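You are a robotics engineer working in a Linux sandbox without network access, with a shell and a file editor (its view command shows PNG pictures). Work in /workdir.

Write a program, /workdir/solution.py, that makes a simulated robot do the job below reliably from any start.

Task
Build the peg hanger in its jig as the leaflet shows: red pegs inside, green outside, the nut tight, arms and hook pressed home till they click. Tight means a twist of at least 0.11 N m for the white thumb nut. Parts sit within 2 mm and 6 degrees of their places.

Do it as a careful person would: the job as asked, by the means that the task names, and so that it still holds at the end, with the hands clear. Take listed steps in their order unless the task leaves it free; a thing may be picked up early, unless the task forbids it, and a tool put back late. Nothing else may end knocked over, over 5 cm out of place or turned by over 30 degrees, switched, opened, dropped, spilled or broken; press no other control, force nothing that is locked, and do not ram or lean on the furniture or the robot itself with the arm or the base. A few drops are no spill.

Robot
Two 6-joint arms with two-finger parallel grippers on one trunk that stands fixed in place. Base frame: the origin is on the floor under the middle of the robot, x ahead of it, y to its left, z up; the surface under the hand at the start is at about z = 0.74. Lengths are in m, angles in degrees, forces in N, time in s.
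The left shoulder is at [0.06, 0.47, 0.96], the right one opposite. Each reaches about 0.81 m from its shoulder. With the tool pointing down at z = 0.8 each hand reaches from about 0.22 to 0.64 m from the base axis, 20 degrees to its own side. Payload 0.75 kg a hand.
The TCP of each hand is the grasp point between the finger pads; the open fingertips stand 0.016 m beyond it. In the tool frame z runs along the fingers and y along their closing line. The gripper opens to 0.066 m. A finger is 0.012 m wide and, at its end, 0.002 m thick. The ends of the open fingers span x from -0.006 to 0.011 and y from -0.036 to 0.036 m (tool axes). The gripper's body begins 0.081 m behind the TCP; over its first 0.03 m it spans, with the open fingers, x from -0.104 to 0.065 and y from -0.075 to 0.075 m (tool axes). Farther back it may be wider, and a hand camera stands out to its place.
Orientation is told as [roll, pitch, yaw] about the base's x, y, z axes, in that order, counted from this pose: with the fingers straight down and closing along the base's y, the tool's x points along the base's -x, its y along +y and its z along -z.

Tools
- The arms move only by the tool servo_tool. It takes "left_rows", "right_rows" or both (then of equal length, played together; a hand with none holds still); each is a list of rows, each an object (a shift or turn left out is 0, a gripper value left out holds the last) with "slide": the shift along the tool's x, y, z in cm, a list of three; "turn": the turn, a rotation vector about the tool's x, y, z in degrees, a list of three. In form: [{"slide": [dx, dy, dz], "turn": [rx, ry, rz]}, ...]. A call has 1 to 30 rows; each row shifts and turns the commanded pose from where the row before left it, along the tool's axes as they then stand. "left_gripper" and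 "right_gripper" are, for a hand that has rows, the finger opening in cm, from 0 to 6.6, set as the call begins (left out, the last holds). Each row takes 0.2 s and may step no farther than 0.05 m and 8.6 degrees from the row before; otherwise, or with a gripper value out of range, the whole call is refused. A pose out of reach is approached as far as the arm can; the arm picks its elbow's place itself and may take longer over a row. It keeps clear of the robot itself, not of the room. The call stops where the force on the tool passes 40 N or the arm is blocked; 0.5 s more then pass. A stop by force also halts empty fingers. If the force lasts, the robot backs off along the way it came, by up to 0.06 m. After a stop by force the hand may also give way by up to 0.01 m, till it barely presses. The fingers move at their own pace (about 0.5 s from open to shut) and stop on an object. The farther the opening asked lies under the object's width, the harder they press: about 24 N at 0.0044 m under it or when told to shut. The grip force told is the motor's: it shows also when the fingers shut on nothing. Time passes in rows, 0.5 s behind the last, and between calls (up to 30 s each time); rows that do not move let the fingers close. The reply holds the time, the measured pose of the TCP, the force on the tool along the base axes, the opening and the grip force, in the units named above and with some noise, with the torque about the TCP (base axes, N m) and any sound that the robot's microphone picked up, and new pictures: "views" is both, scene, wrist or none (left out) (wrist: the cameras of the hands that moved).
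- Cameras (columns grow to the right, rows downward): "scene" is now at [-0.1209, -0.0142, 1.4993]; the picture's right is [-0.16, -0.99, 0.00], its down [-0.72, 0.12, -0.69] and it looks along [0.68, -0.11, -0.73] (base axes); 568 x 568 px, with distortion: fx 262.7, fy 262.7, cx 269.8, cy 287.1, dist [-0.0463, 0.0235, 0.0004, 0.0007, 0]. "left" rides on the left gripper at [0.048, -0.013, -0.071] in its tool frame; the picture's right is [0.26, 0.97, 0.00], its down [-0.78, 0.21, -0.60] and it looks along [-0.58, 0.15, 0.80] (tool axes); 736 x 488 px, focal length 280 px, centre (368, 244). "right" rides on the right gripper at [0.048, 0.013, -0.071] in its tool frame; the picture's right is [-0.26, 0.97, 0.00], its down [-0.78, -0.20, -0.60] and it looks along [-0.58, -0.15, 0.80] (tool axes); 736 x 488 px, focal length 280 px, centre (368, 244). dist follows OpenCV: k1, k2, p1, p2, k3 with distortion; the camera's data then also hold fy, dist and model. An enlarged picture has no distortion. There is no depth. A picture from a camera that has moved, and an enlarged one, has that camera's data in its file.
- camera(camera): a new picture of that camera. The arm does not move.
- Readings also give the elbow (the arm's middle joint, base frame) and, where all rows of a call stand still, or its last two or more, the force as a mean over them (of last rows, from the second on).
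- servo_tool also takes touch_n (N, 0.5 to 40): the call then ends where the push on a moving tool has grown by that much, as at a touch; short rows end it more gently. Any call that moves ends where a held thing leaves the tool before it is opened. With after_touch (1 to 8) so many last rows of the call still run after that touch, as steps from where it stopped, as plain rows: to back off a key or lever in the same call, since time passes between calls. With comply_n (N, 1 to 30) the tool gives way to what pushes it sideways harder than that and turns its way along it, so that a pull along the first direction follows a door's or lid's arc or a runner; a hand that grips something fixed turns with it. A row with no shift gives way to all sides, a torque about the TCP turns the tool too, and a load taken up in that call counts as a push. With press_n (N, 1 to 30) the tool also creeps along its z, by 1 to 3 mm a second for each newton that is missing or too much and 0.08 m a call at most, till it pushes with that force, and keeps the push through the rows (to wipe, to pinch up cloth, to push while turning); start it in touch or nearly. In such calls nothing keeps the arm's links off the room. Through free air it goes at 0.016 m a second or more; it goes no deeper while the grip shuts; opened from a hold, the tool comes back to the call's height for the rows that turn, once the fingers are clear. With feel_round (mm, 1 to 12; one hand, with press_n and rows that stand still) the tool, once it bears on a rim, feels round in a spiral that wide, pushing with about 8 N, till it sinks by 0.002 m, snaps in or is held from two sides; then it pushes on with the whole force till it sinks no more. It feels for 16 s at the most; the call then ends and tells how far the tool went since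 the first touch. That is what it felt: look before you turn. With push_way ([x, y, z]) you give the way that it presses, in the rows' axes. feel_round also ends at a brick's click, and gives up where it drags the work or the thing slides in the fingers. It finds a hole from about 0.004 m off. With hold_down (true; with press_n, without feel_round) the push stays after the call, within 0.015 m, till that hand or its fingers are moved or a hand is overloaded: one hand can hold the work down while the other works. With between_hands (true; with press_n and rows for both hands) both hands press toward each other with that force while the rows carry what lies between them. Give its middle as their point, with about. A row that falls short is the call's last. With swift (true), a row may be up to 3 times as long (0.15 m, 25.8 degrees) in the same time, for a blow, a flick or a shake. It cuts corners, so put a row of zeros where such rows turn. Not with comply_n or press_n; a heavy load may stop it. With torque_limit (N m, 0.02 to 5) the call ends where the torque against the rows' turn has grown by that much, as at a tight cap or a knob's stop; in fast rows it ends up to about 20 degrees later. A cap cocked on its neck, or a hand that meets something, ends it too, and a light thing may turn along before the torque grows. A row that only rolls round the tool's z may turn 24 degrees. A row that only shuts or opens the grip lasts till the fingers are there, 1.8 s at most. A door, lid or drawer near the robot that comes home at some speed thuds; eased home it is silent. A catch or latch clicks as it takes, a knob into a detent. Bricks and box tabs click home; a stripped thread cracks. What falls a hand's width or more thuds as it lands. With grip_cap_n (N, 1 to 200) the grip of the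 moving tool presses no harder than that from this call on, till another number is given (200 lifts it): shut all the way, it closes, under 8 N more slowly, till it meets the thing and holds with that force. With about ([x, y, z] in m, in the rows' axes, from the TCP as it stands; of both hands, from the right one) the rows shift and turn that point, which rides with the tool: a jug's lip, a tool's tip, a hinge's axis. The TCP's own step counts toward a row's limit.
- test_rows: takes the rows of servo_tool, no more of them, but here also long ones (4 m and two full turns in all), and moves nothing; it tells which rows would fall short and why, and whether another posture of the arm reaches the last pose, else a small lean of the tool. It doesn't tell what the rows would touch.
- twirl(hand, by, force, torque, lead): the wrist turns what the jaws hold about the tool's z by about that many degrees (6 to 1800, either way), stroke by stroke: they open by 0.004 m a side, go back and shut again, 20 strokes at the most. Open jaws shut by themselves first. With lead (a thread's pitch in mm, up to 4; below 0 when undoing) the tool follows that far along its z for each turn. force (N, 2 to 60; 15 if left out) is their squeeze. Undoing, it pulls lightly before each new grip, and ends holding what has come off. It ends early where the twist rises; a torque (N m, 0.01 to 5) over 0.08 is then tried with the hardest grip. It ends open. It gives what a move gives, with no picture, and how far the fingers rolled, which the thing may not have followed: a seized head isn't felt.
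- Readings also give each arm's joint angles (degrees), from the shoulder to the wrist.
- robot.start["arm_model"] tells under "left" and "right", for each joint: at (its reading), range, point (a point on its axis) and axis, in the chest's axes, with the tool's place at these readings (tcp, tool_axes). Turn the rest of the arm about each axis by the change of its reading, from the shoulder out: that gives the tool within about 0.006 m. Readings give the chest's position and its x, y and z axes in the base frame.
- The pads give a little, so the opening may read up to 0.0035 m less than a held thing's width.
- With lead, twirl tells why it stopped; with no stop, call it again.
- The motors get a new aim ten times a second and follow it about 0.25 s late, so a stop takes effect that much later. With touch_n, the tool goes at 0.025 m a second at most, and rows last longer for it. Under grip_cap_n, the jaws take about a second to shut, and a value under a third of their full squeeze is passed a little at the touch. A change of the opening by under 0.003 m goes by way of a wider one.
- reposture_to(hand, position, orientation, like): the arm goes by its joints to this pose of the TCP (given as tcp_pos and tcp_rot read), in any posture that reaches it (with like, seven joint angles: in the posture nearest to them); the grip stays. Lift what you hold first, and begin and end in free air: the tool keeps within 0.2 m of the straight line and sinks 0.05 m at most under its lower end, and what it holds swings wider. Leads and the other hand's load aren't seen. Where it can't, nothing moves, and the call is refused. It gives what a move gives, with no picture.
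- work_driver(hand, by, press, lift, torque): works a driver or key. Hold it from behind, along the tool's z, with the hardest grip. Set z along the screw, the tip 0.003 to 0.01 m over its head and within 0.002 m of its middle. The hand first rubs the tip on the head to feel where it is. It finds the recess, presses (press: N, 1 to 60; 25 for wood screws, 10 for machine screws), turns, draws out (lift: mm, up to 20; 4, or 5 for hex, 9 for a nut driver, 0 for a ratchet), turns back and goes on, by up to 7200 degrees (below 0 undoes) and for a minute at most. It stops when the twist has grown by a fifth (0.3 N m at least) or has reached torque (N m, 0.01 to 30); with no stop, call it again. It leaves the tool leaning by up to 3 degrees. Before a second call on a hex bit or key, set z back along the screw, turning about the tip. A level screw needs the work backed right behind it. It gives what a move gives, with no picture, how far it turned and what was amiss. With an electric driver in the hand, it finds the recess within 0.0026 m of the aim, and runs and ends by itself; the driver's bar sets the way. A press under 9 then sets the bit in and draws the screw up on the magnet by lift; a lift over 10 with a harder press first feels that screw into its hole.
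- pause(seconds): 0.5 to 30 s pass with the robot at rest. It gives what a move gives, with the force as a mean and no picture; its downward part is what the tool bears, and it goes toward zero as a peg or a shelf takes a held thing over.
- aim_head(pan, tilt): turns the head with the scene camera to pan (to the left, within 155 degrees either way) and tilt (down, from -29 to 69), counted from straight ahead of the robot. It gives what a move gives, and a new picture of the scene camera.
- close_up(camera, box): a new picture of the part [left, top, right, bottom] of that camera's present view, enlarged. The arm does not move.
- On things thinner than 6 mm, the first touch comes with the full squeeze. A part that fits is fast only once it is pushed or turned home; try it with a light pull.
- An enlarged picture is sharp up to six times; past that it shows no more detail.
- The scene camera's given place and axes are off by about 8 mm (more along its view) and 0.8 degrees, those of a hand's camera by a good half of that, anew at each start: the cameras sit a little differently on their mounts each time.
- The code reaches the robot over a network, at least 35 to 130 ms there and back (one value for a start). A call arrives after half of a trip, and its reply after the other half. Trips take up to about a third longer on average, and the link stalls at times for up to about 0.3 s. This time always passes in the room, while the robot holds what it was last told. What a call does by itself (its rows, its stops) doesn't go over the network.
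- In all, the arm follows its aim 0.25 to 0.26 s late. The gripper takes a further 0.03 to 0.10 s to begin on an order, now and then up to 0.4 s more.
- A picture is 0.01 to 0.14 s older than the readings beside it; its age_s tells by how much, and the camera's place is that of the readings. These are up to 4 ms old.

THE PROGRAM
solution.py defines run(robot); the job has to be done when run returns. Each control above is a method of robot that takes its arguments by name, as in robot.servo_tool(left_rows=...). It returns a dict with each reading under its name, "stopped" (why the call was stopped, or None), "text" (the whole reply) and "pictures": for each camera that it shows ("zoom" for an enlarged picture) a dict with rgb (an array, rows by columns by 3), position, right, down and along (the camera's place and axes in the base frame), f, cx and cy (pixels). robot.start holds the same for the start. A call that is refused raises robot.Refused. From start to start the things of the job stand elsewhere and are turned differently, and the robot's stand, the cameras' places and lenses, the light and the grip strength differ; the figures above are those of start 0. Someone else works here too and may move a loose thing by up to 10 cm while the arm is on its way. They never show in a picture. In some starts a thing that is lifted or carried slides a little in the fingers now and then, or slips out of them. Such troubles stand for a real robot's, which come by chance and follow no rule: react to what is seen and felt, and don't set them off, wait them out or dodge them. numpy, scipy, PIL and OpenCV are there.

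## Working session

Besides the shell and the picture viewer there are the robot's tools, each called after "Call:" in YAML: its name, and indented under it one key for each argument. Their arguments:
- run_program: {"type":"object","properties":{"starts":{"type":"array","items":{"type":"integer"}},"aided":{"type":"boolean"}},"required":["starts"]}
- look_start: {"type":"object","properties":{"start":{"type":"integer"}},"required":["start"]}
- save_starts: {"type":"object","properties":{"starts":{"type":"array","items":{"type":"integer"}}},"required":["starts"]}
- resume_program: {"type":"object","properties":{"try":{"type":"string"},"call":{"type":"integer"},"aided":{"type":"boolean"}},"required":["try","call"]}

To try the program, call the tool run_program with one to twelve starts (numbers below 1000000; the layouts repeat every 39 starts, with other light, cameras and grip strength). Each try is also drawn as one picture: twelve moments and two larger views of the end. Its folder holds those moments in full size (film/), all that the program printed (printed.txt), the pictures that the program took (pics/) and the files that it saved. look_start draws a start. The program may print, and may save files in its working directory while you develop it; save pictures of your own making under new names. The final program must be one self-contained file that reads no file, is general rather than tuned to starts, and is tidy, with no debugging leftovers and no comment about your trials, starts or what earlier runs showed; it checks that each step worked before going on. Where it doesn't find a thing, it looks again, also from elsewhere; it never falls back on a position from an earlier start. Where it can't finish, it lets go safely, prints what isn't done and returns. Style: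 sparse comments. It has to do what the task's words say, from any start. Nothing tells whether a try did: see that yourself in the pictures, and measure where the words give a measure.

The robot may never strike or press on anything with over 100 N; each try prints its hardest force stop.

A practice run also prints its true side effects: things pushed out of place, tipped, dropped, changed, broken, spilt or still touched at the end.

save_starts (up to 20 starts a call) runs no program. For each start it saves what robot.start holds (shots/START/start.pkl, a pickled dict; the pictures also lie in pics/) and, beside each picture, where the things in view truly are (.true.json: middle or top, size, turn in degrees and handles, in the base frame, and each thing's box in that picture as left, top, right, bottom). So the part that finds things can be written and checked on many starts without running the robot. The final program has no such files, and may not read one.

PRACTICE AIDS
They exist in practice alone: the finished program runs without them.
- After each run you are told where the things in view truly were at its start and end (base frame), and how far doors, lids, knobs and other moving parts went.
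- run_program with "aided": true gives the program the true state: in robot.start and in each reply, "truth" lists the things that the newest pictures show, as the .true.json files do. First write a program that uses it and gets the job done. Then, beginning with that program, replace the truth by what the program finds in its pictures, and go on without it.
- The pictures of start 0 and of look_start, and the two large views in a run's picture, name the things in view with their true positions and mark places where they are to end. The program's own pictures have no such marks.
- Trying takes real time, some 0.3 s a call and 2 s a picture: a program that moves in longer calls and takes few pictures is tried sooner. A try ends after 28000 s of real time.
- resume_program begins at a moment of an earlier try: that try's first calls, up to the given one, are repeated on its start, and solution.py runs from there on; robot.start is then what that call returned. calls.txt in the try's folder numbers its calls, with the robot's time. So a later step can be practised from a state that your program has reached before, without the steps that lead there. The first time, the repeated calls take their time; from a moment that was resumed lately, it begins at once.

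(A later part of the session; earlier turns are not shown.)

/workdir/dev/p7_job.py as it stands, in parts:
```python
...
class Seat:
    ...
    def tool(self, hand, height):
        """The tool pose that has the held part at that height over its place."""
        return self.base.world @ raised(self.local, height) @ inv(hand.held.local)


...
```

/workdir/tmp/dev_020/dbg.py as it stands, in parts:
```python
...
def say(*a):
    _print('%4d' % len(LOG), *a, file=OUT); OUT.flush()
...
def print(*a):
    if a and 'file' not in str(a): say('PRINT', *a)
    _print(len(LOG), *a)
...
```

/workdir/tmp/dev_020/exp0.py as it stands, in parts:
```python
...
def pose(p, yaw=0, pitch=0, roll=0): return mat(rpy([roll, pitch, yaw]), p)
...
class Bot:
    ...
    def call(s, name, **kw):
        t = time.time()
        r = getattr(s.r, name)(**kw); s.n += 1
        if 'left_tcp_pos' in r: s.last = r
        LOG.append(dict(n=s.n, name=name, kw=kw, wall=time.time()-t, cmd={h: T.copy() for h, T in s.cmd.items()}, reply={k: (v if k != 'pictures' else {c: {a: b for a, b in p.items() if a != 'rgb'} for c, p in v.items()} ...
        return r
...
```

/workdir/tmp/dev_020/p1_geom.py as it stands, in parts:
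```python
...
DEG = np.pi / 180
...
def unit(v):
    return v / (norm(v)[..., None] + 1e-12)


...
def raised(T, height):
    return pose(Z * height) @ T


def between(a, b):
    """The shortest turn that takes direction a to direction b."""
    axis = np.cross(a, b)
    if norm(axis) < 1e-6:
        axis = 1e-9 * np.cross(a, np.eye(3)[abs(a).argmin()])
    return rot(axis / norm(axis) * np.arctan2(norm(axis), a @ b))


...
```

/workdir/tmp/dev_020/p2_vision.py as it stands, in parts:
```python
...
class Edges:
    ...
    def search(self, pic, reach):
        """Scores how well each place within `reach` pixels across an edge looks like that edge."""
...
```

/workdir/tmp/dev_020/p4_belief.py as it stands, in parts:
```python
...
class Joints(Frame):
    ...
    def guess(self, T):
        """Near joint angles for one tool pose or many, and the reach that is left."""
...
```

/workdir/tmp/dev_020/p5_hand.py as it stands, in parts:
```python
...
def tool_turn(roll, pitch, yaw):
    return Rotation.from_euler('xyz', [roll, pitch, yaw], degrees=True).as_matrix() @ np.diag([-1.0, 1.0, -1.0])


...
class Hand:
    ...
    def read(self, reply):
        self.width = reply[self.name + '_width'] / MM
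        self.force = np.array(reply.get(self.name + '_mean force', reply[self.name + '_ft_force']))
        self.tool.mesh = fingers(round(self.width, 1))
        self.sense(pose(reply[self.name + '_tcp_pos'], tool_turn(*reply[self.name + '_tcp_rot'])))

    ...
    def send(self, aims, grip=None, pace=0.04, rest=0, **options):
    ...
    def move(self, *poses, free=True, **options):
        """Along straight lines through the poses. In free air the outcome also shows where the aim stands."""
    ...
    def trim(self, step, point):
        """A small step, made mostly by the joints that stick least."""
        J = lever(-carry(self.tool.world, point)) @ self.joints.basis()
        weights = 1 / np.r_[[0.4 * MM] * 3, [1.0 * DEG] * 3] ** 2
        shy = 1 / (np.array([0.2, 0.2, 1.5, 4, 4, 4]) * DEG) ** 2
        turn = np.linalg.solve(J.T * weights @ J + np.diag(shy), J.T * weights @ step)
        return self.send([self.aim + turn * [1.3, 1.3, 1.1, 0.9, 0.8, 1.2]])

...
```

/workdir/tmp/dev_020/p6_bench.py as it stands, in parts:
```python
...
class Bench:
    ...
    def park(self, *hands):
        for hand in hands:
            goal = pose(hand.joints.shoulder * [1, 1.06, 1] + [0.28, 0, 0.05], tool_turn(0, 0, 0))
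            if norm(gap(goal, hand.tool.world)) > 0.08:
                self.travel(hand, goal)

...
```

```bash
cd /workdir/dev; cat mk.py; cat e0.py; cat e8.py | head -40; sed -n 140,400p p6_bench.py
```

```text
import sys,glob
src=''.join(open(f).read() for f in sorted(glob.glob('/workdir/dev/p[0-9]_*.py')))
if len(sys.argv)>1: src+=open('/workdir/dev/dbg.py').read()+open('/workdir/dev/%s.py'%sys.argv[1]).read()
open('/workdir/solution.py','w').write(src); compile(src,'solution.py','exec'); print(src.count('\n'),'lines')
def main(j):
    j.build()
def which(j):
    for s in range(20):
        try: st = pickle.load(open('/workdir/shots/%d/start.pkl' % s, 'rb'))
        except Exception: continue
        if norm(np.array(st['left_tcp_pos']) - j.robot.start['left_tcp_pos']) + norm(np.array(st['right_tcp_pos']) - j.robot.start['right_tcp_pos']) < 0.003: return s
def drop(j, hand, T):
    part = hand.held
    if T is not None: j.travel(hand, T)
    say('DROP', part.name, part.place / MM)
    hand.held = None; hand.grip(66, 5); hand.move(backed(hand.tool.world, 0.04), free=False); hand.grip(0, 4); hand.move(backed(hand.tool.world, -0.005), free=False)
    hand.held = part
    raise Mishap('dropped on purpose')
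def side(place, roll, yaw): return pose(place, rot(X * roll * DEG) @ tool_turn(0, 0, yaw))
def once(name, target, action):
    f, done = getattr(Job, name), []
    def g(s, *a):
        hand = [h for h in s.hands if h.held is target]
        if hand and not done: done.append(1); action(hand[0])
        return f(s, *a)
    setattr(Job, name, g)
def main(j):
    s = which(j); say('START', s)
    A, R, G = j.arms, j.reds, j.greens
    over = lambda h, dx, dy, dz: pose((dx, dy, dz)) @ h.tool.world
    seat = lambda h, dx, dy, dz: pose((dx, dy, 0)) @ j.seat_for(h.held).tool(h, j.seat_for(h.held).entry + dz)
    todo, name, target, T = {
        0: ([A[0], R[0]], 'enter', R[0], lambda h: over(h, -0.005, 0.03, 0.03)),
        1: ([A[0], G[0]], 'enter', G[0], lambda h: seat(h, -0.1, -0.08, 0.02)),
        3: ([A[0]], 'enter', A[0], lambda h: side((0.38, -0.28, 0.82), 45, 0)),
        5: ([A[0], A[3], j.disc], 'enter', j.disc, lambda h: seat(h, -0.03, -0.035, 0.02)),
        6: ([j.nut], 'enter', j.nut, lambda h: side((0.37, -0.28, 0.81), 62, 90)),
        7: ([A[0], R[0]], 'enter', R[0], lambda h: over(h, 0.012, 0.02, 0.01)),
        8: ([A[0]], 'enter', A[0], lambda h: seat(h, -0.01, -0.012, 0.015)),
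        10: ([A[0], A[3], j.disc, j.nut], 'enter', j.nut, lambda h: seat(h, 0.003, 0.002, 0.004)),
    }[s]
    j.todo = list(todo) + [j.hook]
    once(name, target, lambda h: drop(j, h, T(h)))
    j.survey(); j.persist(j.set_aside, j.hook)
    for part in todo:
        j.persist(j.fit, part); j.todo.remove(part)
        return least

    def obstacles(self, *but):
        return [(b.mesh, b.world) for b in self.things if b not in but]

    def hover(self, part, W):
        """How far a part at W is from touching anything."""
        return self.room_for(carry(W, part.mesh.skin), self.obstacles(part)).min()

    def crowding(self, T, width, solids, way=Z):
        """A cost for how near the gripper comes to things on its way to T, from above or from the given way."""
        points, wanted = gripper_points(min(round(width), OPEN))
        points = carry(T, points)
        room = self.room_for(np.vstack([points + way * back for back in (0, 0.012, 0.03)]), solids)
        wanted = np.tile(wanted, 3)
        if (room < np.minimum(wanted - 0.003, 0)).any():
            return np.inf
        return 24 * max(0, (1 - room / (1.5 * wanted)).max()) ** 2

    def best_carry(self, part, start, lift, goals, drop, pinch=None, careful=True):
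        """The cheapest way to take the part from start to one of the goals."""
        pinch = pinch or part.kind.pinch
        holds = grasps(part.mesh, pinch, start)
        picks, places = start @ holds, goals[:, None] @ holds
        costs = np.array([hand.toil(picks, lift) + hand.toil(places, drop) for hand in self.hands])
        if pinch is ARMS.pinch:
            costs += 8 * (holds[:, 0, 0] > 0)
        others, known, best = self.obstacles(part), {}, Carry()

        def crowding(T, W, spare):
            key = (spare, *np.rint(T[:3].ravel() * 500))
            if key not in known:
                known[key] = self.crowding(T, pinch.width + spare, others + [(part.mesh, W)])
            return known[key]

        for k in np.argsort(costs, None)[:3000]:
            h, g, i = np.unravel_index(k, costs.shape)
            cost = costs[h, g, i]
            if cost >= best.cost or len(known) > 250:
                break
            if careful:
                cost += crowding(picks[i], start, 14)
            if careful and cost < best.cost:
                cost += crowding(places[g, i], goals[g], 8)
            if cost < best.cost:
                best = Carry(cost, self.hands[h], holds[i], pinch, goals[g])
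        return best

    def free_spots(self, part, rest, middle=0.0):
        """Poses with room round them on the table between the arms; those that look alike come together."""
        others = self.obstacles(part, self.table)
        for x in (0.3, 0.33, 0.36, 0.39):
            for y in middle + np.arange(-2, 3) * 0.03:
                spots = flat((x, y, self.table.place[2])) @ TURNS[::2] @ rest
                for group in [spots] if part.kind in (DISCS, NUTS) and abs(rest[2, 2]) > 0.9 else spots[:, None]:
                    if self.room_for(carry(group[0], part.mesh.skin), others).min() > 0.025:
                        yield group

    def best_relay(self, part, onward, middle=0.0):
        """A carry to a free place on the table, from where onward(pose, careful) tells the further way."""
        groups, best = list(self.free_spots(part, part.rest, middle)), Carry()
        for pinch in dict.fromkeys((part.kind.pinch, *part.kind.spares)):
            options = []
            for group in groups:
                cost = self.best_carry(part, part.world, part.rise, group, 0.025, pinch, False).cost
                if cost < np.inf:
                    options.append((cost + onward(group[0], False).cost, group))
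            for cost, group in sorted(options, key=lambda option: option[0])[:12]:
                if cost < best.cost:
                    way = self.best_carry(part, part.world, part.rise, group, 0.025, pinch)
                    if way.cost < best.cost:
                        best = cheapest([way._replace(cost=way.cost + onward(way.goal, True).cost)], best)
            if best.cost < 60:
                break
        return best

    def best_goal(self, hand, goals, drop):
        """The cheapest of the goals for the part as it sits in the fingers."""
        part, best = hand.held, Carry()
        places = goals @ inv(part.local)
        costs = hand.toil(places, drop)
        for k in np.argsort(costs)[:100]:
            if costs[k] < best.cost:
                cost = costs[k] + self.crowding(places[k], part.pinch.width + 8, self.obstacles(part))
                best = cheapest([Carry(cost, goal=goals[k])], best)
        return best

    def passes(self, part, goals, drop):
        """Ways for one hand to hold up a fallen part so that the other gets the grip which fits it."""
        kind, others, found = part.kind, self.obstacles(part), []
        taker = self.nearest(goals[0, :3, 3])
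        giver, random = self.other(taker), np.random.default_rng(3)
        takes = grasps(part.mesh, kind.pinch, goals[0])
        costs = taker.toil(goals[:, None] @ takes, drop)
        usable = random.permutation(np.nonzero(costs.min(0) < 20)[0])[:70]
        takes, places = takes[usable], goals[costs.argmin(0)[usable]]
        fitting = costs.min(0)[usable] + [self.crowding(W @ T, kind.pinch.width + 8, others)
                                          for W, T in zip(places, takes)]
        meetings = np.tile(np.eye(4), (6000, 1, 1))
        meetings[:, :3, :3] = Rotation.from_quat(random.normal(size=(6000, 4))).as_matrix()
        meetings[:, :3, 3] = random.uniform((0.28, -0.1, 0.12), (0.46, 0.1, 0.3), (6000, 3)) + self.table.place * Z
        taking = fitting + np.maximum(*[taker.strain(meetings[:, None] @ backed(takes, d)) for d in (0, 0.06)])
        meetings, taking = meetings[taking.min(1, initial=np.inf) < np.inf], taking[taking.min(1, initial=np.inf) < np.inf]
        for pinch in kind.spares if len(meetings) else ():
            for hold in random.permutation(grasps(part.mesh, pinch, part.rest))[:70]:
                giving = np.maximum(*[giver.strain(meetings @ backed(hold, d)) for d in (0, 0.06)])
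                costs = taking + (giving + 20 * (meetings[:, 2, 3] - self.table.place[2]))[:, None]
                costs[:, takes[:, :3, 2] @ hold[:3, 2] > 0.5] = np.inf
                best = Carry()
                for k in np.argsort(costs.min(0))[:25]:
                    cost, meeting = costs[:, k].min(), meetings[costs[:, k].argmin()]
                    grips = (meeting @ hold, pinch.width), (meeting @ takes[k], kind.pinch.width)
                    for (T, width), (U, across) in (grips, grips[::-1]):
                        if cost < best.cost:
                            partner = [(fingers(min(round(across) + 12, OPEN)), U), (PALM, U), (part.mesh, meeting)]
                            cost += self.crowding(T, width + 14, others + partner, -T[:3, 2])
                    best = cheapest([Pass(cost, giver, hold, pinch, meeting, takes[k])], best)
                found += [best] * int(best.cost < np.inf)
        return found

    def best_pass(self, part, start, passes, careful=True):
        """The cheapest of the passes, with the grip on the part as it lies at start."""
        best, solids = Carry(), self.obstacles(part) + [(part.mesh, start)]
        picks = start @ np.reshape([way.hold for way in passes], (-1, 4, 4))
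        costs = passes[0].hand.toil(picks, 0.025) + [way.cost for way in passes] if passes else []
        for k in np.argsort(costs):
            if costs[k] < best.cost:
                cost = costs[k] + (self.crowding(picks[k], passes[k].pinch.width + 14, solids) if careful else 0)
                best = cheapest([passes[k]._replace(cost=cost)], best)
        return best

    def travel(self, hand, goal, grip=None):
        """Through free air, no higher than needed."""
        points = gripper_points(round(max(hand.width, grip or 0)))[0][::2]
        if hand.held:
            points = np.vstack([points, carry(hand.held.local, hand.held.mesh.skin)])
        partner = self.other(hand)
        solids = self.obstacles(hand.held) + [(b.mesh, b.world) for b in (partner.tool, partner.palm)]
        start, goal = hand.tool.world, hand.joints.within_reach(goal, 0.004)
        a, b = hand.joints.inverse(start), hand.joints.inverse(goal)
        n = int(norm((b - a) * [0.6, 0.4, 0.3, 0.2, 0.2, 0.14]) / 0.035) + 1
        way = [hand.joints.forward(a + (b - a) * t)[0] for t in np.linspace(0, 1, 2 * n + 1)]
        best = -np.inf, None
        for level in min(start[2, 3], goal[2, 3]) + np.arange(0, 0.26, 0.02):
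            path = [hand.joints.within_reach(raised(T, max(0, level - T[2, 3])), 0.004) for T in way]
            room = self.room_for(np.vstack([carry(T, points) for T in path[1:-1]]), solids).min()
            best = max(best, (room, path), key=lambda option: option[0])
            if room > 0.02:
                break
        path = [start, *best[1][::2], goal]
        hand.move(*[T for T, last in zip(path[1:], path) if norm(gap(T, last)) > 1e-3] or [goal], grip=grip, rest=2)

    def park(self, *hands):
        for hand in hands:
            goal = pose(hand.joints.shoulder * [1, 1.06, 1] + [0.28, 0, 0.05], tool_turn(0, 0, 0))
            if norm(gap(goal, hand.tool.world)) > 0.08:
                self.travel(hand, goal)

    def make_way(self, hand, point):
        partner = self.other(hand)
        if norm((partner.tool.place - point)[:2]) < 0.27:
            self.park(partner)

    def view(self, hand, point, distance=0.33, lean=0, swing=0):
        """Goes where the hand's camera sees the point between its fingers, looking away from its shoulder."""
        eye = hand.camera.local[:3, 3]
        sight = unit(-eye)
        yaw = heading(point - hand.joints.shoulder) - heading(tool_turn(0, -lean, 0) @ sight)
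        R = tool_turn(0, -lean, yaw / DEG + swing)
        self.travel(hand, pose(point - R @ (eye + distance * sight), R), None if hand.held else OPEN)

    def nearest(self, point):
        return min(self.hands, key=lambda hand: norm(hand.joints.shoulder - point) + bool(hand.held))

    def calibrate(self, hand):
        """Finds where the camera sits by the hand's own fingers."""
        fits = []
        for width in (OPEN, 40, 24):
            hand.grip(width, 3)
            if width == OPEN:
                fits.append(track(self.snap(hand), hand.camera, hand.tool, []))
            tips = np.array([(0.003, side * width / 2 * MM, 0.008) for side in (1, -1)])
            fits.append(track(self.snap(hand, carry(hand.tool.world, tips), 0.025), hand.camera, hand.tool, []))
        hand.grip(OPEN)
        return sum((fit or 0) > 0.5 for fit in fits) >= 2

    def outlooks(self, *points):
        """Yields a hand, or None for the head, with (centre, picture) pairs: near the points first, then all over."""
        top = self.table.place[2]
        near = [np.r_[point[:2], top] for point in points]
        row = [np.array([0.5, y, top + 0.04]) for y in (-0.45, -0.15, 0.15, 0.45)]
        for centres, margin in ((near, 0.16), (row, 0.3)):
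            yield None, [(centre, self.snap(None, centre[None], margin)) for centre in centres]
        for centre in near + [np.array([x, y, top]) for x in (0.55, 0.35) for y in (-0.15, -0.45, 0.15)]:
            for hand in self.hands:
                if norm(hand.joints.shoulder - centre) < 0.85:
                    self.make_way(hand, centre)
                    self.view(hand, centre, 0.38, 10)
                    yield hand, [(centre, self.snap(hand, centre[None], 0.2))]

    def strays(self, pic, camera, colour, width):
        """A map of the patches of that colour and width which no known thing accounts for."""
        back = inv(camera.world)
        known = paint(pic, [(b.mesh, back @ b.world, 0) for b in self.things if b.colour == colour], 1) >= 0
        free = 1 - cv2.dilate(known.astype(np.float32), np.ones((7, 7)))
        return (pic.blurred(colour, width) - 0.7 * pic.blurred(colour, 5 * width)) * free

    def sweep(self, pic, camera, dots, tries):
        """From tries (x, y, z, yaw), the score and pose that put most of the (map, points) pairs on their patches."""
        random, back = np.random.default_rng(1), inv(camera.world)
        for n in range(5):
            turns = Rotation.from_rotvec(tries[:, 3:] * Z).as_matrix().transpose(0, 2, 1)
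            score = 0
            for patches, points in dots:
                pixels = pic.project(carry(back, points @ turns + tries[:, None, :3])).astype(np.float32)
                score = score + cv2.remap(patches, pixels, None, cv2.INTER_LINEAR).mean(1)
            kept = tries[np.argsort(-score)[:40]]
            tries = np.repeat(kept, 30, 0) + 0.6 ** n * random.normal(size=(1200, 4)) * [0.008, 0.008, 0, 0.1]
        return score.max(), flat(kept[0, :3], kept[0, 3])

    def locate(self, holder, parts, hand, tiles):
        """The likeliest poses on the table for a holder with its parts."""
        camera, random, found = self.eye(hand), np.random.default_rng(1), []
        for centre, pic in tiles:
            maps = {colour: self.strays(pic, camera, colour, 6) for colour in {p.colour for p in parts}}
            dots = [(maps[p.colour], carry(inv(holder.world), random.permutation(p.points)[:14])) for p in parts]
            tries = np.r_[centre[:2], holder.place[2], 0] + random.uniform(-1, 1, (30000, 4)) * [0.2, 0.16, 0, np.pi]
            found.append(self.sweep(pic, camera, dots, tries))
        return [T for _, T in sorted(found, key=lambda option: -option[0])]

    def spot(self, part, pic, hand):
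        """Searches a picture for a part lying about, in any of its rests and on anything. Gives the best (fit, pose)."""
        camera, random, found = self.eye(hand), np.random.default_rng(2), []
        eye, top, others = camera.place, self.table.place[2], self.obstacles(part)
        scale = pic.f * -camera.world[2, 2] / (eye[2] - top)
        patches = self.strays(pic, camera, part.colour, max(2, round(0.005 * scale)))
        peaks = cv2.GaussianBlur(patches, (0, 0), 0.006 * scale)
        for _ in range(8):
            row, column = np.unravel_index(peaks.argmax(), peaks.shape)
            if peaks[row, column] < 0.05:
                break
            cv2.circle(peaks, (int(column), int(row)), int(scale * max(part.mesh.radius, 0.03)), 0, -1)
            ray = camera.world[:3, :3] @ pic.rays(np.array([[column, row]]))[0]
            for level, rest in product(top + LEVELS, part.kind.rests):
                points = carry(rest, random.permutation(part.mesh.skin)[:40])
                yaws = random.uniform(-np.pi, np.pi, (1500, 1))
                marks = Rotation.from_rotvec(yaws * Z).apply(random.choice(points, 1500))
                places = eye + ray * (level + marks[:, 2:] - eye[2]) / min(ray[2], -0.05) - marks
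                if 0.1 < places[:, 0].mean() < 0.8 and abs(self.room_for(places[:80], others)).min() < 0.003:
                    score, T = self.sweep(pic, camera, [(patches, points)], np.c_[places, yaws])
                    found.append((score - 20 * abs(self.hover(part, T @ rest)), T @ rest))
        best = 0, None
        for _, T in sorted(found, key=lambda option: -option[0])[:20]:
            part.put(self.table, inv(self.table.world) @ T, LYING)
            sighting = Sighting(pic, camera, part, self.visible(hand))
            fit = (sighting.fit or 0) - 0.06 * (T[2, 2] < -0.8) - 5 * abs(self.hover(part, T))
            if fit > best[0]:
                T = camera.world @ nudge(sighting.T, sighting.step)
                best = fit, raised(T, np.clip(-self.hover(part, T), -0.004, 0.004))
        return best
```

```bash
cd /workdir/dev; cat > e9.py <<'E'
def main(j):
    h = j.hands[1]
    def row(tag, r): say(tag, 't %.1f' % r['time'], r['right_joint angles'], 'z %.1f' % (r['right_tcp_pos'][2] * 1000), r['right_ft_force'])
    for hand in j.hands:
        hand.move(raised(hand.tool.world, max(0, 1.03 - hand.tool.place[2]))); j.park(hand)
    place = np.array([0.553, -0.153, 0.91])
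    out = unit((place - h.joints.shoulder) * [1, 1, 0])
    for lean in (4, 9, 16):
        T = pose(place, between(-Z, out * np.tan(lean * DEG) - Z) @ tool_turn(0, 0, 30))
        say('LEAN', lean, 'spare', h.joints.guess(T)[1])
        h.move(raised(T, 0.03)); h.move(T, pace=0.01, rest=2)
        for k in range(10): row('pause', j.call('pause', seconds=0.5))
        for k in range(6): row('still', h.send([], rest=1))
        h.trim(np.r_[0, 0, -0.003, 0, 0, 0], Z * 0.014)
        for k in range(10): row('pause', j.call('pause', seconds=0.5))
        for k in range(6): row('still', h.send([], rest=1))
E
python3 mk.py e9
```

```text
1992 lines
```

Call:
run_program:
  starts: [18]

```text
start 18: the program ran to its end; ended at 118 s after 109 calls; force stops 0; side effects: none; picture: runs/021_start18/film.png
truly, at the start (base frame, m): white hanger arm middle [0.615, 0.254, 0.759], turned 1.0 degrees; red hanging peg middle [0.516, -0.381, 0.792], turned -92.0 degrees; green hanging peg middle [0.596, -0.383, 0.792], turned -92.0 degrees; white hanger arm middle [0.616, 0.194, 0.759], turned 1.0 degrees; red hanging peg middle [0.515, -0.431, 0.792], turned -92.0 degrees; green hanging peg middle [0.595, -0.433, 0.792], turned -92.0 degrees; white hanger arm middle [0.617, 0.134, 0.759], turned 1.0 degrees; red hanging peg middle [0.514, -0.481, 0.792], turned -92.0 degrees; green hanging peg middle [0.594, -0.483, 0.792], turned -92.0 degrees; white hanger arm middle [0.617, 0.074, 0.759], turned 1.0 degrees; red hanging peg middle [0.512, -0.531, 0.792], turned -92.0 degrees; green hanging peg middle [0.592, -0.533, 0.792], turned -92.0 degrees; purple cover disc middle [0.496, 0.242, 0.754], turned 91.0 degrees; white thumb nut middle [0.498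, 0.162, 0.755], turned 91.0 degrees; purple swivel hook middle [0.499, 0.082, 0.795], turned -89.0 degrees; purple hanger hub middle [0.555, -0.15, 0.84], turned -90.0 degrees
truly, at the end (base frame, m): white hanger arm middle [0.615, 0.254, 0.759], turned 1.0 degrees; red hanging peg middle [0.516, -0.381, 0.792], turned -92.0 degrees; green hanging peg middle [0.596, -0.383, 0.792], turned -92.0 degrees; white hanger arm middle [0.616, 0.194, 0.759], turned 1.0 degrees; red hanging peg middle [0.515, -0.431, 0.792], turned -92.0 degrees; green hanging peg middle [0.595, -0.433, 0.792], turned -92.0 degrees; white hanger arm middle [0.617, 0.134, 0.759], turned 1.0 degrees; red hanging peg middle [0.514, -0.481, 0.792], turned -92.0 degrees; green hanging peg middle [0.594, -0.483, 0.792], turned -92.0 degrees; white hanger arm middle [0.617, 0.074, 0.759], turned 1.0 degrees; red hanging peg middle [0.512, -0.531, 0.792], turned -92.0 degrees; green hanging peg middle [0.592, -0.533, 0.792], turned -92.0 degrees; purple cover disc middle [0.496, 0.242, 0.754], turned 91.0 degrees; white thumb nut middle [0.498, 0.162, 0.755], turned 91.0 degrees; purple swivel hook middle [0.499, 0.082, 0.795], turned -89.0 degrees; purple hanger hub middle [0.555, -0.15, 0.84], turned -90.0 degrees
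```

```bash
cd /workdir; grep -v '!!' runs/021_start18/trace.txt | cut -c1-130 | head -112
```

```text
   1 left move  at [ 354.4  221.7 1068.4] err [0. 0. 0.] mm [0. 0. 0.] deg w 66.1 F [-0.9  0.7 -0.7] Tz -0.03 
   2 left move  at [ 339.7  497.9 1010.6] err [-0.3 -0.4  0.6] mm [-0.1 -0.1  0.1] deg w 66.1 F [3.9 0.1 1.2] Tz -0.04 
   3 right move  at [ 283.   -56.4 1079.3] err [ 0.1  0.2 -0.3] mm [ 0. -0. -0.] deg w 66.1 F [2.  4.4 2.1] Tz 0.01 
   4 right move  at [ 340.  -497.1 1009.8] err [-0.   1.  -0.2] mm [-0.3 -0.2  0.2] deg w 66.1 F [3.8 0.  1.2] Tz 0.07 
   4 LEAN 4 spare 0.014359899645056129
   5 right move  at [ 550.4 -153.9  940.5] err [-2.6 -0.9  0.5] mm [-0.1  0.3 -0.6] deg w 66.1 F [-8.4 -4.7 -1. ] Tz 0.06 
   6 right move  at [ 553.8 -151.9  905.2] err [ 0.8  1.1 -4.8] mm [-0.2  0.2  0.6] deg w 66.1 F [9.3 6.3 0.7] Tz 0.04 
   7 pause t 18.8 [32.8, 52.8, 0.0, 35.1, 0.0, 88.5, 2.1] z 905.4 [6.3, 4.1, 0.0]
   8 pause t 19.8 [32.8, 52.8, 0.0, 35.1, 0.0, 88.5, 2.1] z 905.5 [5.9, 3.0, -1.1]
   9 pause t 20.9 [32.8, 52.8, 0.0, 35.1, 0.0, 88.5, 2.1] z 905.7 [6.1, 4.2, 0.1]
  10 pause t 22.0 [32.8, 52.7, 0.0, 35.1, 0.0, 88.5, 2.1] z 905.8 [5.6, 3.6, 0.0]
  11 pause t 23.0 [32.8, 52.7, 0.0, 35.1, 0.0, 88.5, 2.1] z 905.9 [5.4, 4.0, -0.4]
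  12 pause t 24.1 [32.7, 52.7, 0.0, 35.1, 0.0, 88.5, 2.1] z 906.1 [4.3, 3.3, -0.5]
  13 pause t 25.1 [32.7, 52.7, 0.0, 35.2, 0.0, 88.5, 2.1] z 906.2 [4.3, 3.8, -0.3]
  14 pause t 26.2 [32.7, 52.7, 0.0, 35.2, 0.0, 88.5, 2.1] z 906.7 [4.5, 3.4, -0.7]
  15 pause t 27.3 [32.7, 52.7, 0.0, 35.2, -0.1, 88.5, 2.1] z 906.8 [4.2, 2.9, 0.0]
  16 pause t 28.3 [32.7, 52.6, 0.0, 35.2, -0.1, 88.5, 2.1] z 907.0 [4.9, 3.0, -0.4]
  17 still t 29.1 [32.7, 52.6, 0.0, 35.2, -0.1, 88.5, 2.1] z 907.1 [4.0, 1.8, -0.2]
  18 still t 29.9 [32.7, 52.6, 0.0, 35.2, -0.1, 88.5, 2.1] z 907.2 [4.6, 3.1, 0.5]
  19 still t 30.6 [32.7, 52.6, 0.0, 35.2, -0.1, 88.5, 2.1] z 907.2 [4.3, 2.8, -0.3]
  20 still t 31.5 [32.7, 52.6, 0.0, 35.2, -0.1, 88.5, 2.1] z 907.3 [3.5, 2.7, 0.3]
  21 still t 32.3 [32.7, 52.6, 0.0, 35.2, -0.1, 88.5, 2.1] z 907.4 [3.6, 1.7, -0.8]
  22 still t 33.1 [32.7, 52.6, 0.0, 35.2, -0.1, 88.5, 2.1] z 907.5 [3.7, 2.2, -0.2]
  23 right trim  at [ 554.  -153.2  902.4]  w 66.1 F [9.6 6.9 0.9] Tz 0.02 asked [ 0.  0. -3.]
  24 pause t 34.9 [32.7, 52.6, 0.0, 36.1, -0.1, 87.8, 2.1] z 902.4 [9.3, 6.0, 0.9]
  25 pause t 36.0 [32.7, 52.6, 0.0, 36.1, -0.1, 87.7, 2.1] z 902.6 [9.7, 5.8, 0.4]
  26 pause t 37.0 [32.7, 52.5, 0.0, 36.2, -0.1, 87.7, 2.1] z 902.7 [8.4, 5.7, -0.2]
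  27 pause t 38.1 [32.7, 52.5, 0.0, 36.2, -0.1, 87.7, 2.1] z 902.8 [8.0, 5.5, 0.3]
  28 pause t 39.1 [32.7, 52.5, 0.0, 36.2, -0.1, 87.7, 2.1] z 902.9 [8.3, 5.5, -0.4]
  29 pause t 40.2 [32.7, 52.5, 0.0, 36.2, -0.1, 87.7, 2.1] z 903.1 [7.2, 5.4, 0.6]
  30 pause t 41.3 [32.7, 52.4, 0.0, 36.2, -0.1, 87.7, 2.1] z 903.3 [5.9, 4.5, 0.3]
  31 pause t 42.3 [32.7, 52.4, 0.0, 36.3, -0.1, 87.7, 2.1] z 903.4 [6.9, 4.7, 0.6]
  32 pause t 43.4 [32.7, 52.4, 0.0, 36.3, -0.1, 87.7, 2.1] z 903.5 [7.1, 4.9, 0.1]
  33 pause t 44.4 [32.7, 52.4, 0.0, 36.3, -0.1, 87.7, 2.1] z 903.7 [6.4, 4.6, 0.7]
  34 still t 45.2 [32.7, 52.4, 0.0, 36.3, -0.1, 87.7, 2.1] z 903.8 [6.7, 4.6, -0.1]
  35 still t 46.0 [32.7, 52.3, 0.0, 36.3, -0.1, 87.7, 2.1] z 903.9 [5.4, 4.2, -0.4]
  36 still t 46.8 [32.7, 52.3, 0.0, 36.3, -0.1, 87.7, 2.1] z 904.0 [5.4, 3.8, 0.4]
  37 still t 47.5 [32.7, 52.3, 0.0, 36.3, -0.1, 87.7, 2.1] z 904.1 [5.5, 3.0, 0.7]
  38 still t 48.3 [32.7, 52.3, 0.0, 36.3, -0.1, 87.7, 2.1] z 904.2 [5.0, 3.5, -0.8]
  39 still t 49.1 [32.7, 52.3, 0.0, 36.3, -0.1, 87.7, 2.1] z 904.3 [5.4, 2.6, 0.1]
  39 LEAN 9 spare 0.031603548383577484
  40 right move  at [ 553.1 -153.2  936. ] err [ 0.1 -0.2 -4. ] mm [-0.3  0.4  0.3] deg w 66.1 F [4.3 2.9 0.1] Tz -0.04 
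  41 right move  at [ 552.9 -154.   907. ] err [-0.1 -1.  -3. ] mm [-0.2  0.3  0.2] deg w 66.1 F [8.3 5.6 0.6] Tz -0.08 
  42 pause t 53.1 [32.7, 45.8, 0.0, 48.4, 0.0, 77.3, 2.4] z 907.1 [7.8, 5.8, 0.2]
  43 pause t 54.1 [32.7, 45.8, 0.0, 48.4, 0.0, 77.3, 2.4] z 907.2 [7.6, 4.5, 0.3]
  44 pause t 55.2 [32.7, 45.7, 0.0, 48.4, 0.0, 77.3, 2.4] z 907.3 [6.8, 4.8, 0.2]
  45 pause t 56.3 [32.7, 45.7, 0.0, 48.5, 0.0, 77.2, 2.4] z 907.5 [7.4, 3.8, -0.1]
  46 pause t 57.3 [32.7, 45.7, 0.0, 48.5, 0.0, 77.2, 2.4] z 907.8 [6.3, 4.0, -1.2]
  47 pause t 58.4 [32.7, 45.7, 0.0, 48.5, 0.0, 77.2, 2.4] z 907.9 [1.0, 1.6, -2.0]
  48 pause t 59.5 [32.7, 45.6, 0.0, 48.5, 0.0, 77.2, 2.4] z 908.1 [2.0, 1.6, -1.0]
  49 pause t 60.5 [32.7, 45.6, 0.0, 48.5, 0.0, 77.2, 2.4] z 908.3 [1.1, 1.1, -1.0]
  50 pause t 61.6 [32.7, 45.6, 0.0, 48.5, 0.0, 77.2, 2.4] z 908.4 [1.9, 0.9, -1.5]
  51 pause t 62.6 [32.7, 45.6, 0.0, 48.5, 0.0, 77.2, 2.4] z 908.6 [2.5, 0.6, -0.9]
  52 still t 63.4 [32.7, 45.6, 0.0, 48.5, 0.0, 77.3, 2.4] z 908.8 [1.9, 0.7, -1.2]
  53 still t 64.2 [32.7, 45.6, 0.0, 48.5, 0.0, 77.3, 2.4] z 908.9 [2.0, 1.1, -0.5]
  54 still t 64.9 [32.7, 45.6, 0.0, 48.5, 0.0, 77.3, 2.5] z 909.2 [2.4, 2.0, -0.7]
  55 still t 65.7 [32.7, 45.6, 0.0, 48.5, 0.0, 77.3, 2.5] z 909.3 [2.7, 0.9, -0.7]
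  56 still t 66.5 [32.7, 45.5, 0.0, 48.5, 0.0, 77.3, 2.5] z 909.5 [2.2, 1.1, -0.2]
  57 still t 67.2 [32.7, 45.5, 0.0, 48.4, 0.0, 77.3, 2.5] z 909.6 [1.9, 1.9, -1.2]
  58 right trim  at [ 552.9 -153.7  906.1]  w 66.1 F [6.3 5.1 1.4] Tz -0.04 asked [ 0.  0. -3.]
  59 pause t 69.1 [32.7, 45.5, 0.0, 49.1, 0.0, 76.6, 2.5] z 906.2 [6.4, 4.8, 0.6]
  60 pause t 70.1 [32.7, 45.5, 0.0, 49.1, 0.0, 76.6, 2.5] z 906.2 [7.4, 3.8, 0.7]
  61 pause t 71.2 [32.7, 45.5, 0.0, 49.1, 0.0, 76.6, 2.5] z 906.3 [6.6, 4.0, 1.7]
  62 pause t 72.2 [32.7, 45.5, 0.0, 49.1, 0.0, 76.6, 2.5] z 906.3 [6.5, 3.8, 1.0]
  63 pause t 73.3 [32.7, 45.5, 0.0, 49.2, 0.0, 76.6, 2.5] z 906.4 [5.7, 3.2, 0.3]
  64 pause t 74.4 [32.7, 45.4, 0.0, 49.2, 0.0, 76.6, 2.5] z 906.4 [5.5, 3.7, 0.8]
  65 pause t 75.4 [32.7, 45.4, 0.0, 49.2, 0.0, 76.5, 2.5] z 906.5 [5.8, 4.0, -0.4]
  66 pause t 76.5 [32.7, 45.4, 0.0, 49.2, 0.0, 76.5, 2.5] z 906.6 [4.8, 2.6, 0.1]
  67 pause t 77.5 [32.7, 45.4, 0.0, 49.2, 0.0, 76.5, 2.5] z 906.6 [4.8, 3.2, 0.0]
  68 pause t 78.6 [32.7, 45.4, 0.0, 49.2, 0.0, 76.5, 2.5] z 906.7 [4.8, 3.1, -0.3]
  69 still t 79.3 [32.7, 45.4, 0.0, 49.2, 0.0, 76.5, 2.5] z 906.8 [4.3, 1.9, 0.4]
  70 still t 80.1 [32.7, 45.4, 0.0, 49.3, 0.0, 76.5, 2.5] z 906.8 [5.0, 2.3, -0.4]
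  71 still t 80.9 [32.7, 45.4, 0.0, 49.3, 0.0, 76.5, 2.5] z 906.9 [4.3, 2.9, -0.7]
  72 still t 81.7 [32.7, 45.3, 0.0, 49.3, 0.0, 76.5, 2.5] z 906.9 [4.4, 2.0, -0.3]
  73 still t 82.4 [32.7, 45.3, 0.0, 49.3, 0.0, 76.5, 2.5] z 907.0 [4.0, 2.6, 0.8]
  74 still t 83.2 [32.7, 45.3, 0.0, 49.3, 0.0, 76.5, 2.5] z 907.0 [4.1, 2.3, -0.3]
  74 LEAN 16 spare 0.05596943128774712
  75 right move  at [ 553.2 -153.7  941. ] err [ 0.2 -0.7  1. ] mm [-0.2  0.1  0.1] deg w 66.1 F [6.5 5.8 1.4] Tz -0.02 
  76 right move  at [ 554.3 -153.3  910.2] err [ 1.3 -0.3  0.2] mm [ 0.1 -0.3 -0. ] deg w 66.1 F [0.4 0.3 2. ] Tz 0.04 
  77 pause t 87.4 [32.7, 39.2, 0.0, 61.0, -0.1, 63.6, 2.7] z 909.9 [0.6, 0.4, 2.1]
  78 pause t 88.5 [32.7, 39.2, 0.0, 61.0, -0.1, 63.6, 2.7] z 909.6 [0.1, 0.5, 2.1]
  79 pause t 89.5 [32.7, 39.3, 0.0, 61.0, -0.1, 63.6, 2.7] z 909.3 [0.5, 1.5, 1.5]
  80 pause t 90.6 [32.7, 39.3, 0.0, 61.0, -0.1, 63.6, 2.7] z 909.1 [-0.9, 1.2, 1.8]
  81 pause t 91.6 [32.7, 39.3, 0.0, 61.1, -0.1, 63.5, 2.7] z 908.7 [-1.1, -0.1, 1.4]
  82 pause t 92.7 [32.7, 39.3, 0.0, 61.1, -0.1, 63.5, 2.7] z 908.5 [-0.8, -0.2, 1.2]
  83 pause t 93.8 [32.7, 39.3, 0.0, 61.1, -0.1, 63.5, 2.7] z 908.2 [-0.8, 0.7, 1.3]
  84 pause t 94.8 [32.7, 39.3, 0.0, 61.1, 0.1, 63.5, 2.6] z 908.0 [-2.1, -1.9, 0.5]
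  85 pause t 95.9 [32.7, 39.3, 0.0, 61.1, 0.1, 63.5, 2.6] z 907.8 [-1.8, -1.2, 0.8]
  86 pause t 97.0 [32.7, 39.4, 0.0, 61.1, 0.1, 63.5, 2.6] z 907.7 [-1.6, -0.5, -0.1]
  87 still t 97.7 [32.7, 39.4, 0.0, 61.1, 0.1, 63.5, 2.6] z 907.5 [-2.2, -1.9, 0.4]
  88 still t 98.5 [32.7, 39.4, 0.0, 61.1, 0.1, 63.5, 2.6] z 907.6 [-2.7, -1.1, 0.5]
  89 still t 99.3 [32.7, 39.4, 0.0, 61.1, 0.1, 63.5, 2.6] z 907.5 [-2.0, -1.1, 0.7]
  90 still t 100.0 [32.7, 39.4, 0.0, 61.1, 0.1, 63.5, 2.6] z 907.4 [-1.4, -1.7, 0.9]
  91 still t 100.8 [32.7, 39.4, 0.0, 61.1, 0.1, 63.5, 2.6] z 907.3 [-2.6, -1.5, 0.1]
  92 still t 101.6 [32.7, 39.4, 0.0, 61.1, 0.1, 63.5, 2.6] z 907.2 [-0.6, -1.2, 1.1]
  93 right trim  at [ 553.1 -153.8  904.1]  w 66.1 F [2.1 1.3 2.3] Tz 0.07 asked [ 0.  0. -3.]
  94 pause t 103.4 [32.7, 39.4, 0.0, 61.8, 0.1, 62.9, 2.6] z 903.4 [1.6, 0.5, 1.7]
  95 pause t 104.5 [32.7, 39.4, 0.0, 61.8, 0.1, 62.9, 2.6] z 903.2 [1.6, 0.3, 1.4]
  96 pause t 105.5 [32.6, 39.4, 0.0, 61.9, 0.1, 62.9, 2.6] z 903.0 [0.9, 1.5, 1.1]
  97 pause t 106.6 [32.6, 39.5, 0.0, 61.9, 0.1, 62.9, 2.6] z 902.7 [1.3, 1.5, 1.3]
  98 pause t 107.6 [32.6, 39.5, 0.0, 61.9, 0.1, 62.9, 2.6] z 902.5 [0.2, 0.5, 0.4]
  99 pause t 108.7 [32.6, 39.5, 0.0, 61.9, 0.1, 62.9, 2.6] z 902.3 [0.3, 0.3, 2.3]
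 100 pause t 109.7 [32.6, 39.5, 0.0, 61.9, 0.1, 62.9, 2.6] z 902.2 [1.3, 0.3, 1.0]
 101 pause t 110.8 [32.6, 39.5, 0.0, 61.9, 0.1, 62.9, 2.6] z 902.0 [1.4, 0.2, 0.8]
 102 pause t 111.9 [32.6, 39.5, 0.0, 62.0, 0.1, 62.9, 2.6] z 901.8 [0.1, 1.4, 0.8]
 103 pause t 112.9 [32.6, 39.5, 0.0, 62.0, 0.1, 62.9, 2.6] z 901.7 [-0.1, 0.0, 0.6]
 104 still t 113.7 [32.6, 39.5, 0.0, 62.0, 0.1, 62.9, 2.6] z 901.6 [-0.4, 1.1, 0.7]
 105 still t 114.5 [32.6, 39.5, 0.0, 62.0, 0.1, 62.9, 2.6] z 901.5 [0.7, 0.9, 0.5]
 106 still t 115.2 [32.6, 39.5, 0.0, 62.0, 0.1, 62.9, 2.6] z 901.3 [0.0, 0.0, 1.1]
 107 still t 116.0 [32.6, 39.5, 0.0, 62.0, 0.1, 62.9, 2.6] z 901.2 [1.3, 0.4, 0.2]
 108 still t 116.8 [32.6, 39.5, 0.0, 62.0, 0.1, 62.9, 2.6] z 901.2 [1.1, 0.2, 1.4]
 109 still t 117.5 [32.6, 39.5, 0.0, 62.0, 0.1, 62.8, 2.6] z 901.1 [-0.2, 1.3, 0.4]
```

```bash
cd /workdir; cat > dev/an12.py <<'E'
import glob,re,sys,numpy as np
for d in sorted(glob.glob('runs/%s_start*'%sys.argv[1])):
    tr=open(d+'/trace.txt').read().splitlines(); out=[]
    for i,l in enumerate(tr):
        if '>> CLICK' in l:
            zs=[]
            for m in tr[i+1:i+30]:
                g=re.search(r'(push|grip) +at \[ *(\S+) +(\S+) +([\d.]+)',m)
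                if g:
                    zs.append(float(g.group(4)))
                    if g.group(1)=='grip': break
            out.append('%d:%+.1f/%+.1f'%(len(zs)-2,zs[-2]-zs[-3],zs[-1]-zs[-2]))
    print(d[-8:],' '.join(out))
E
python3 dev/an12.py 020; python3 dev/an12.py 017
```

```text
_start10 1:+0.5/+0.0 1:+0.2/-0.2 2:+0.8/-0.2 1:+0.6/+0.4 2:+1.0/-0.6
_start16 1:+0.6/-0.3 1:+0.1/+0.0 2:+0.4/+2.1 1:+0.1/+0.0 1:+0.4/+0.2
_start17 1:+0.4/+0.1 2:+0.4/-0.2 1:+0.9/+0.0 1:+0.4/+0.1 1:+0.5/-0.5
_start18 1:+0.3/-1.1 1:+0.0/+0.0 1:+0.2/+0.2 1:+0.3/-1.5
_start19 1:+0.3/+0.0 2:+0.1/+0.1 2:+2.3/+0.5 1:+0.9/-0.2 1:+2.7/+0.2
_start40 2:+2.0/+0.5 1:+1.1/-1.6 1:+2.5/-0.3 1:+2.1/+3.0 1:+1.4/-0.1
_start41 1:+0.2/+0.2 1:+0.0/+0.2 2:+2.0/-0.2 1:+0.7/+0.0 1:-0.1/-0.1
_start43 1:+0.1/-0.1 1:+0.5/-0.5 1:-0.1/+0.1 1:+0.5/-0.1 2:+0.5/+0.0
_start44 1:+0.0/+0.5 1:+0.3/-0.1 1:-0.2/-0.9 1:+0.0/-1.9 1:+0.6/+0.3
_start46 1:+0.1/-0.2 1:+0.3/-0.4 1:+0.3/+0.1 1:+2.6/-0.4 2:+0.3/+0.2
_start50 2:+0.2/+0.3 1:+0.1/+0.3 1:+0.1/-0.5 1:+0.0/+0.1 1:+0.0/+0.3
_start54 1:+0.1/+0.1 1:+0.5/+0.2 2:+0.3/+0.0 1:+0.2/+0.1 2:+0.5/+0.0
7_start0 1:-0.1/+0.6 1:+2.5/-1.0 1:+0.4/+0.2 1:+0.1/+0.0 1:-0.5/-0.1
_start10 1:+0.1/+0.2 1:+0.0/-2.7 1:+0.7/+0.2 1:+1.6/+0.4
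_start11 1:-0.2/-0.2 1:-0.3/+0.0 1:-0.3/+0.0 1:+0.8/+0.3 2:+0.2/-0.1
_start13 1:+1.3/-1.3 1:+0.2/+0.2 1:+0.0/+0.0 2:+0.1/+0.1 1:+0.0/-0.1
_start14 1:-0.2/+0.1 1:+0.8/-0.1 1:+0.0/+0.1 1:+0.0/-1.0 1:+0.2/-0.1
_start15 1:+0.0/-0.1 1:+0.0/-0.2 1:+0.2/-0.2 2:+0.4/-0.1 1:+0.6/+0.5
7_start2 1:-0.1/+0.2 1:-0.1/+0.1 1:+0.0/+0.1 1:+0.2/+0.2 1:-0.1/+0.3
7_start3 1:+0.4/+0.2 1:+0.4/+0.0 1:+0.1/+0.0 1:+0.1/+0.0 1:+0.4/+0.5
7_start5 1:+0.1/-0.6 2:+0.9/+0.0 1:+1.1/-0.9 1:+0.9/+0.0 1:+0.0/+0.1
7_start6 1:-0.1/-0.2 1:-0.2/-0.3 1:-0.1/+0.0 1:+0.2/-0.5 2:+0.5/+1.7
7_start8 1:+0.1/+0.0 1:+0.2/-0.5 1:+0.3/+0.0 1:+0.2/-0.2 1:+0.1/-1.0
7_start9 1:+0.1/+0.2 1:+0.1/+0.1 1:+2.7/+0.0 2:+1.4/+0.4 2:+0.3/-0.1
```

```bash
cd /workdir; awk '$1>=500' runs/020_start18/trace.txt | grep -v "peg" | grep -E ">>|PRINT|see .* (jig|hub) " | cut -c1-130 | head -60; cat runs/020_start18/printed.txt | head -20; for s in 16 19 41; do grep -n PRINT runs/020_start$s/trace.txt; done
```

```text
 501    see scene jig 0.15 [0. 0. 0.] mm [0. 0. 0.] deg TRIED [0.15, 0.19]
 501    see scene hub 0.09 [0. 0. 0.] mm [0. 0. 0.] deg TRIED [0.09, 0.33, 0.43]
 501 >> DISCOVER jig
 506    see scene jig 0.48 [0. 0. 0.] mm [0. 0. 0.] deg 
 507    see scene jig 0.44 [0. 0. 0.] mm [0. 0. 0.] deg TRIED [0.44, 0.48]
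 507    see scene hub 0.73 [-10.   -3.3   1. ] mm [-12.  -22.   -2.1] deg TRIED [0.42, 0.27, 0.73]
 507 >> TIGHTEN thumb nut 
 510    see right hub 0.96 [-0.4  7.2  1.3] mm [-0.5 -0.2 -0.6] deg 
 511    see left hub 0.93 [-0.5  0.5  0.4] mm [-0.1 -0.   0.2] deg 
 513    see right hub 1.0 [-0.8  0.1  0.5] mm [-0.1 -0.1 -0.2] deg 
 514    see left hub 0.89 [-0.   0.2  0.4] mm [-0.   0.1 -0. ] deg 
 521    see right hub 0.65 [-0.7  2.9  2. ] mm [-0.1  0.2 -0.4] deg TRIED [0.65, 0.36, 0.66]
 522    see left hub 0.91 [-0.5  0.2  1.8] mm [ 1.3 -7.6  3.3] deg TRIED [0.61, 0.91]
 530    see right hub 0.99 [-3.1  3.   3.2] mm [ 3.3 -9.3  2.8] deg TRIED [0.2, 0.57, 0.99]
 531    see left hub 0.78 [-0.4 -0.5  0.3] mm [-0.2 -0.4 -0.1] deg TRIED [0.78, 0.81, 0.72]
 548 >> FIND hook
 559 >> ENTER right 
 563 >> WITHDRAW
 565 >> REVIEW
 569    see scene jig 0.26 [0. 0. 0.] mm [0. 0. 0.] deg TRIED [0.26, 0.22]
 569    see scene hub 0.52 [ 1.4 -1.9  0.2] mm [ 0.1 -0.2 -0. ] deg TRIED [0.52, 0.47, 0.53]
 569 >> DISCOVER jig
 574    see scene jig 0.42 [0. 0. 0.] mm [0. 0. 0.] deg 
 575    see scene jig 0.42 [0. 0. 0.] mm [0. 0. 0.] deg TRIED [0.42, 0.42]
 575    see scene hub 0.76 [-5.  -2.2  0.8] mm [-11.8  -1.6  -0. ] deg TRIED [0.62, 0.53, 0.76]
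 576 >> ENTER right 
 588 >> LOWER right  
 598 >> FIND hook
 609 >> ENTER right 
 619 >> LOWER right  
 629 >> FIND hook
 642 >> ENTER right 
 653 >> LOWER right  
 662 >> WITHDRAW
 663 >> REVIEW
 667    see scene jig 0.93 [ 0.2  0.2 -0.3] mm [0.  0.8 0.9] deg 
 667    see scene hub 0.9 [ 0.3 -0.1  0.1] mm [-0.1  0.1  0.6] deg 
 667 >> FIND hook
 677 >> ENTER right 
 681 >> WITHDRAW
 682 >> REVIEW
 686    see scene jig 0.08 [0. 0. 0.] mm [0. 0. 0.] deg TRIED [0.08, 0.08]
 686    see scene hub 0.07 [0. 0. 0.] mm [0. 0. 0.] deg TRIED [0.07, 0.09, 0.09]
 686 >> DISCOVER jig
 691    see scene jig 0.24 [0. 0. 0.] mm [0. 0. 0.] deg 
 692    see scene jig 0.23 [0. 0. 0.] mm [0. 0. 0.] deg TRIED [0.23, 0.2]
 692    see scene hub 0.34 [0. 0. 0.] mm [0. 0. 0.] deg TRIED [0.34, 0.32, 0.23]
 693    see scene jig 0.2 [0. 0. 0.] mm [0. 0. 0.] deg 
 694    see scene jig 0.18 [0. 0. 0.] mm [0. 0. 0.] deg TRIED [0.18, 0.17]
 694    see scene hub 0.1 [0. 0. 0.] mm [0. 0. 0.] deg TRIED [0.1, 0.11, 0.11]
 695    see scene jig 0.26 [0. 0. 0.] mm [0. 0. 0.] deg 
 696    see scene jig 0.24 [0. 0. 0.] mm [0. 0. 0.] deg TRIED [0.24, 0.23]
 696    see scene hub 0.22 [0. 0. 0.] mm [0. 0. 0.] deg TRIED [0.22, 0.18, 0.17]
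 697    see scene jig 0.05 [0. 0. 0.] mm [0. 0. 0.] deg 
 698    see scene jig 0.04 [0. 0. 0.] mm [0. 0. 0.] deg TRIED [0.04, 0.04]
 698    see scene hub 0.01 [0. 0. 0.] mm [0. 0. 0.] deg TRIED [0.01, 0.07, 0.02]
 701    see left jig 0.26 [0. 0. 0.] mm [0. 0. 0.] deg 
 702    see left jig 0.2 [0. 0. 0.] mm [0. 0. 0.] deg TRIED [0.2, 0.17]
 702    see left hub 0.1 [0. 0. 0.] mm [0. 0. 0.] deg TRIED [0.1, 0.11, 0.11]
 706    see right jig 0.22 [0. 0. 0.] mm [0. 0. 0.] deg 
496 Trying again: the place for the thumb nut is not where it was.
563 Trying again: the place for the red peg is not where it was.
662 Trying again: the red peg is not seated.
681 Trying again: the place for the red peg is not where it was.
750 Trying again: the place for the red peg is not where it was.
819 Trying again: the place for the red peg is not where it was.
837 Trying again: the place for the red peg is not where it was.
849 Trying again: the place for the red peg is not where it was.
856 Stopped there is no room to lay the red peg down
513: 316 PRINT Trying again: the cover disc is not where it was.
1131: 696 PRINT Trying again: the green peg sticks.
1184: 726 PRINT Trying again: the green peg is not seated.
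```

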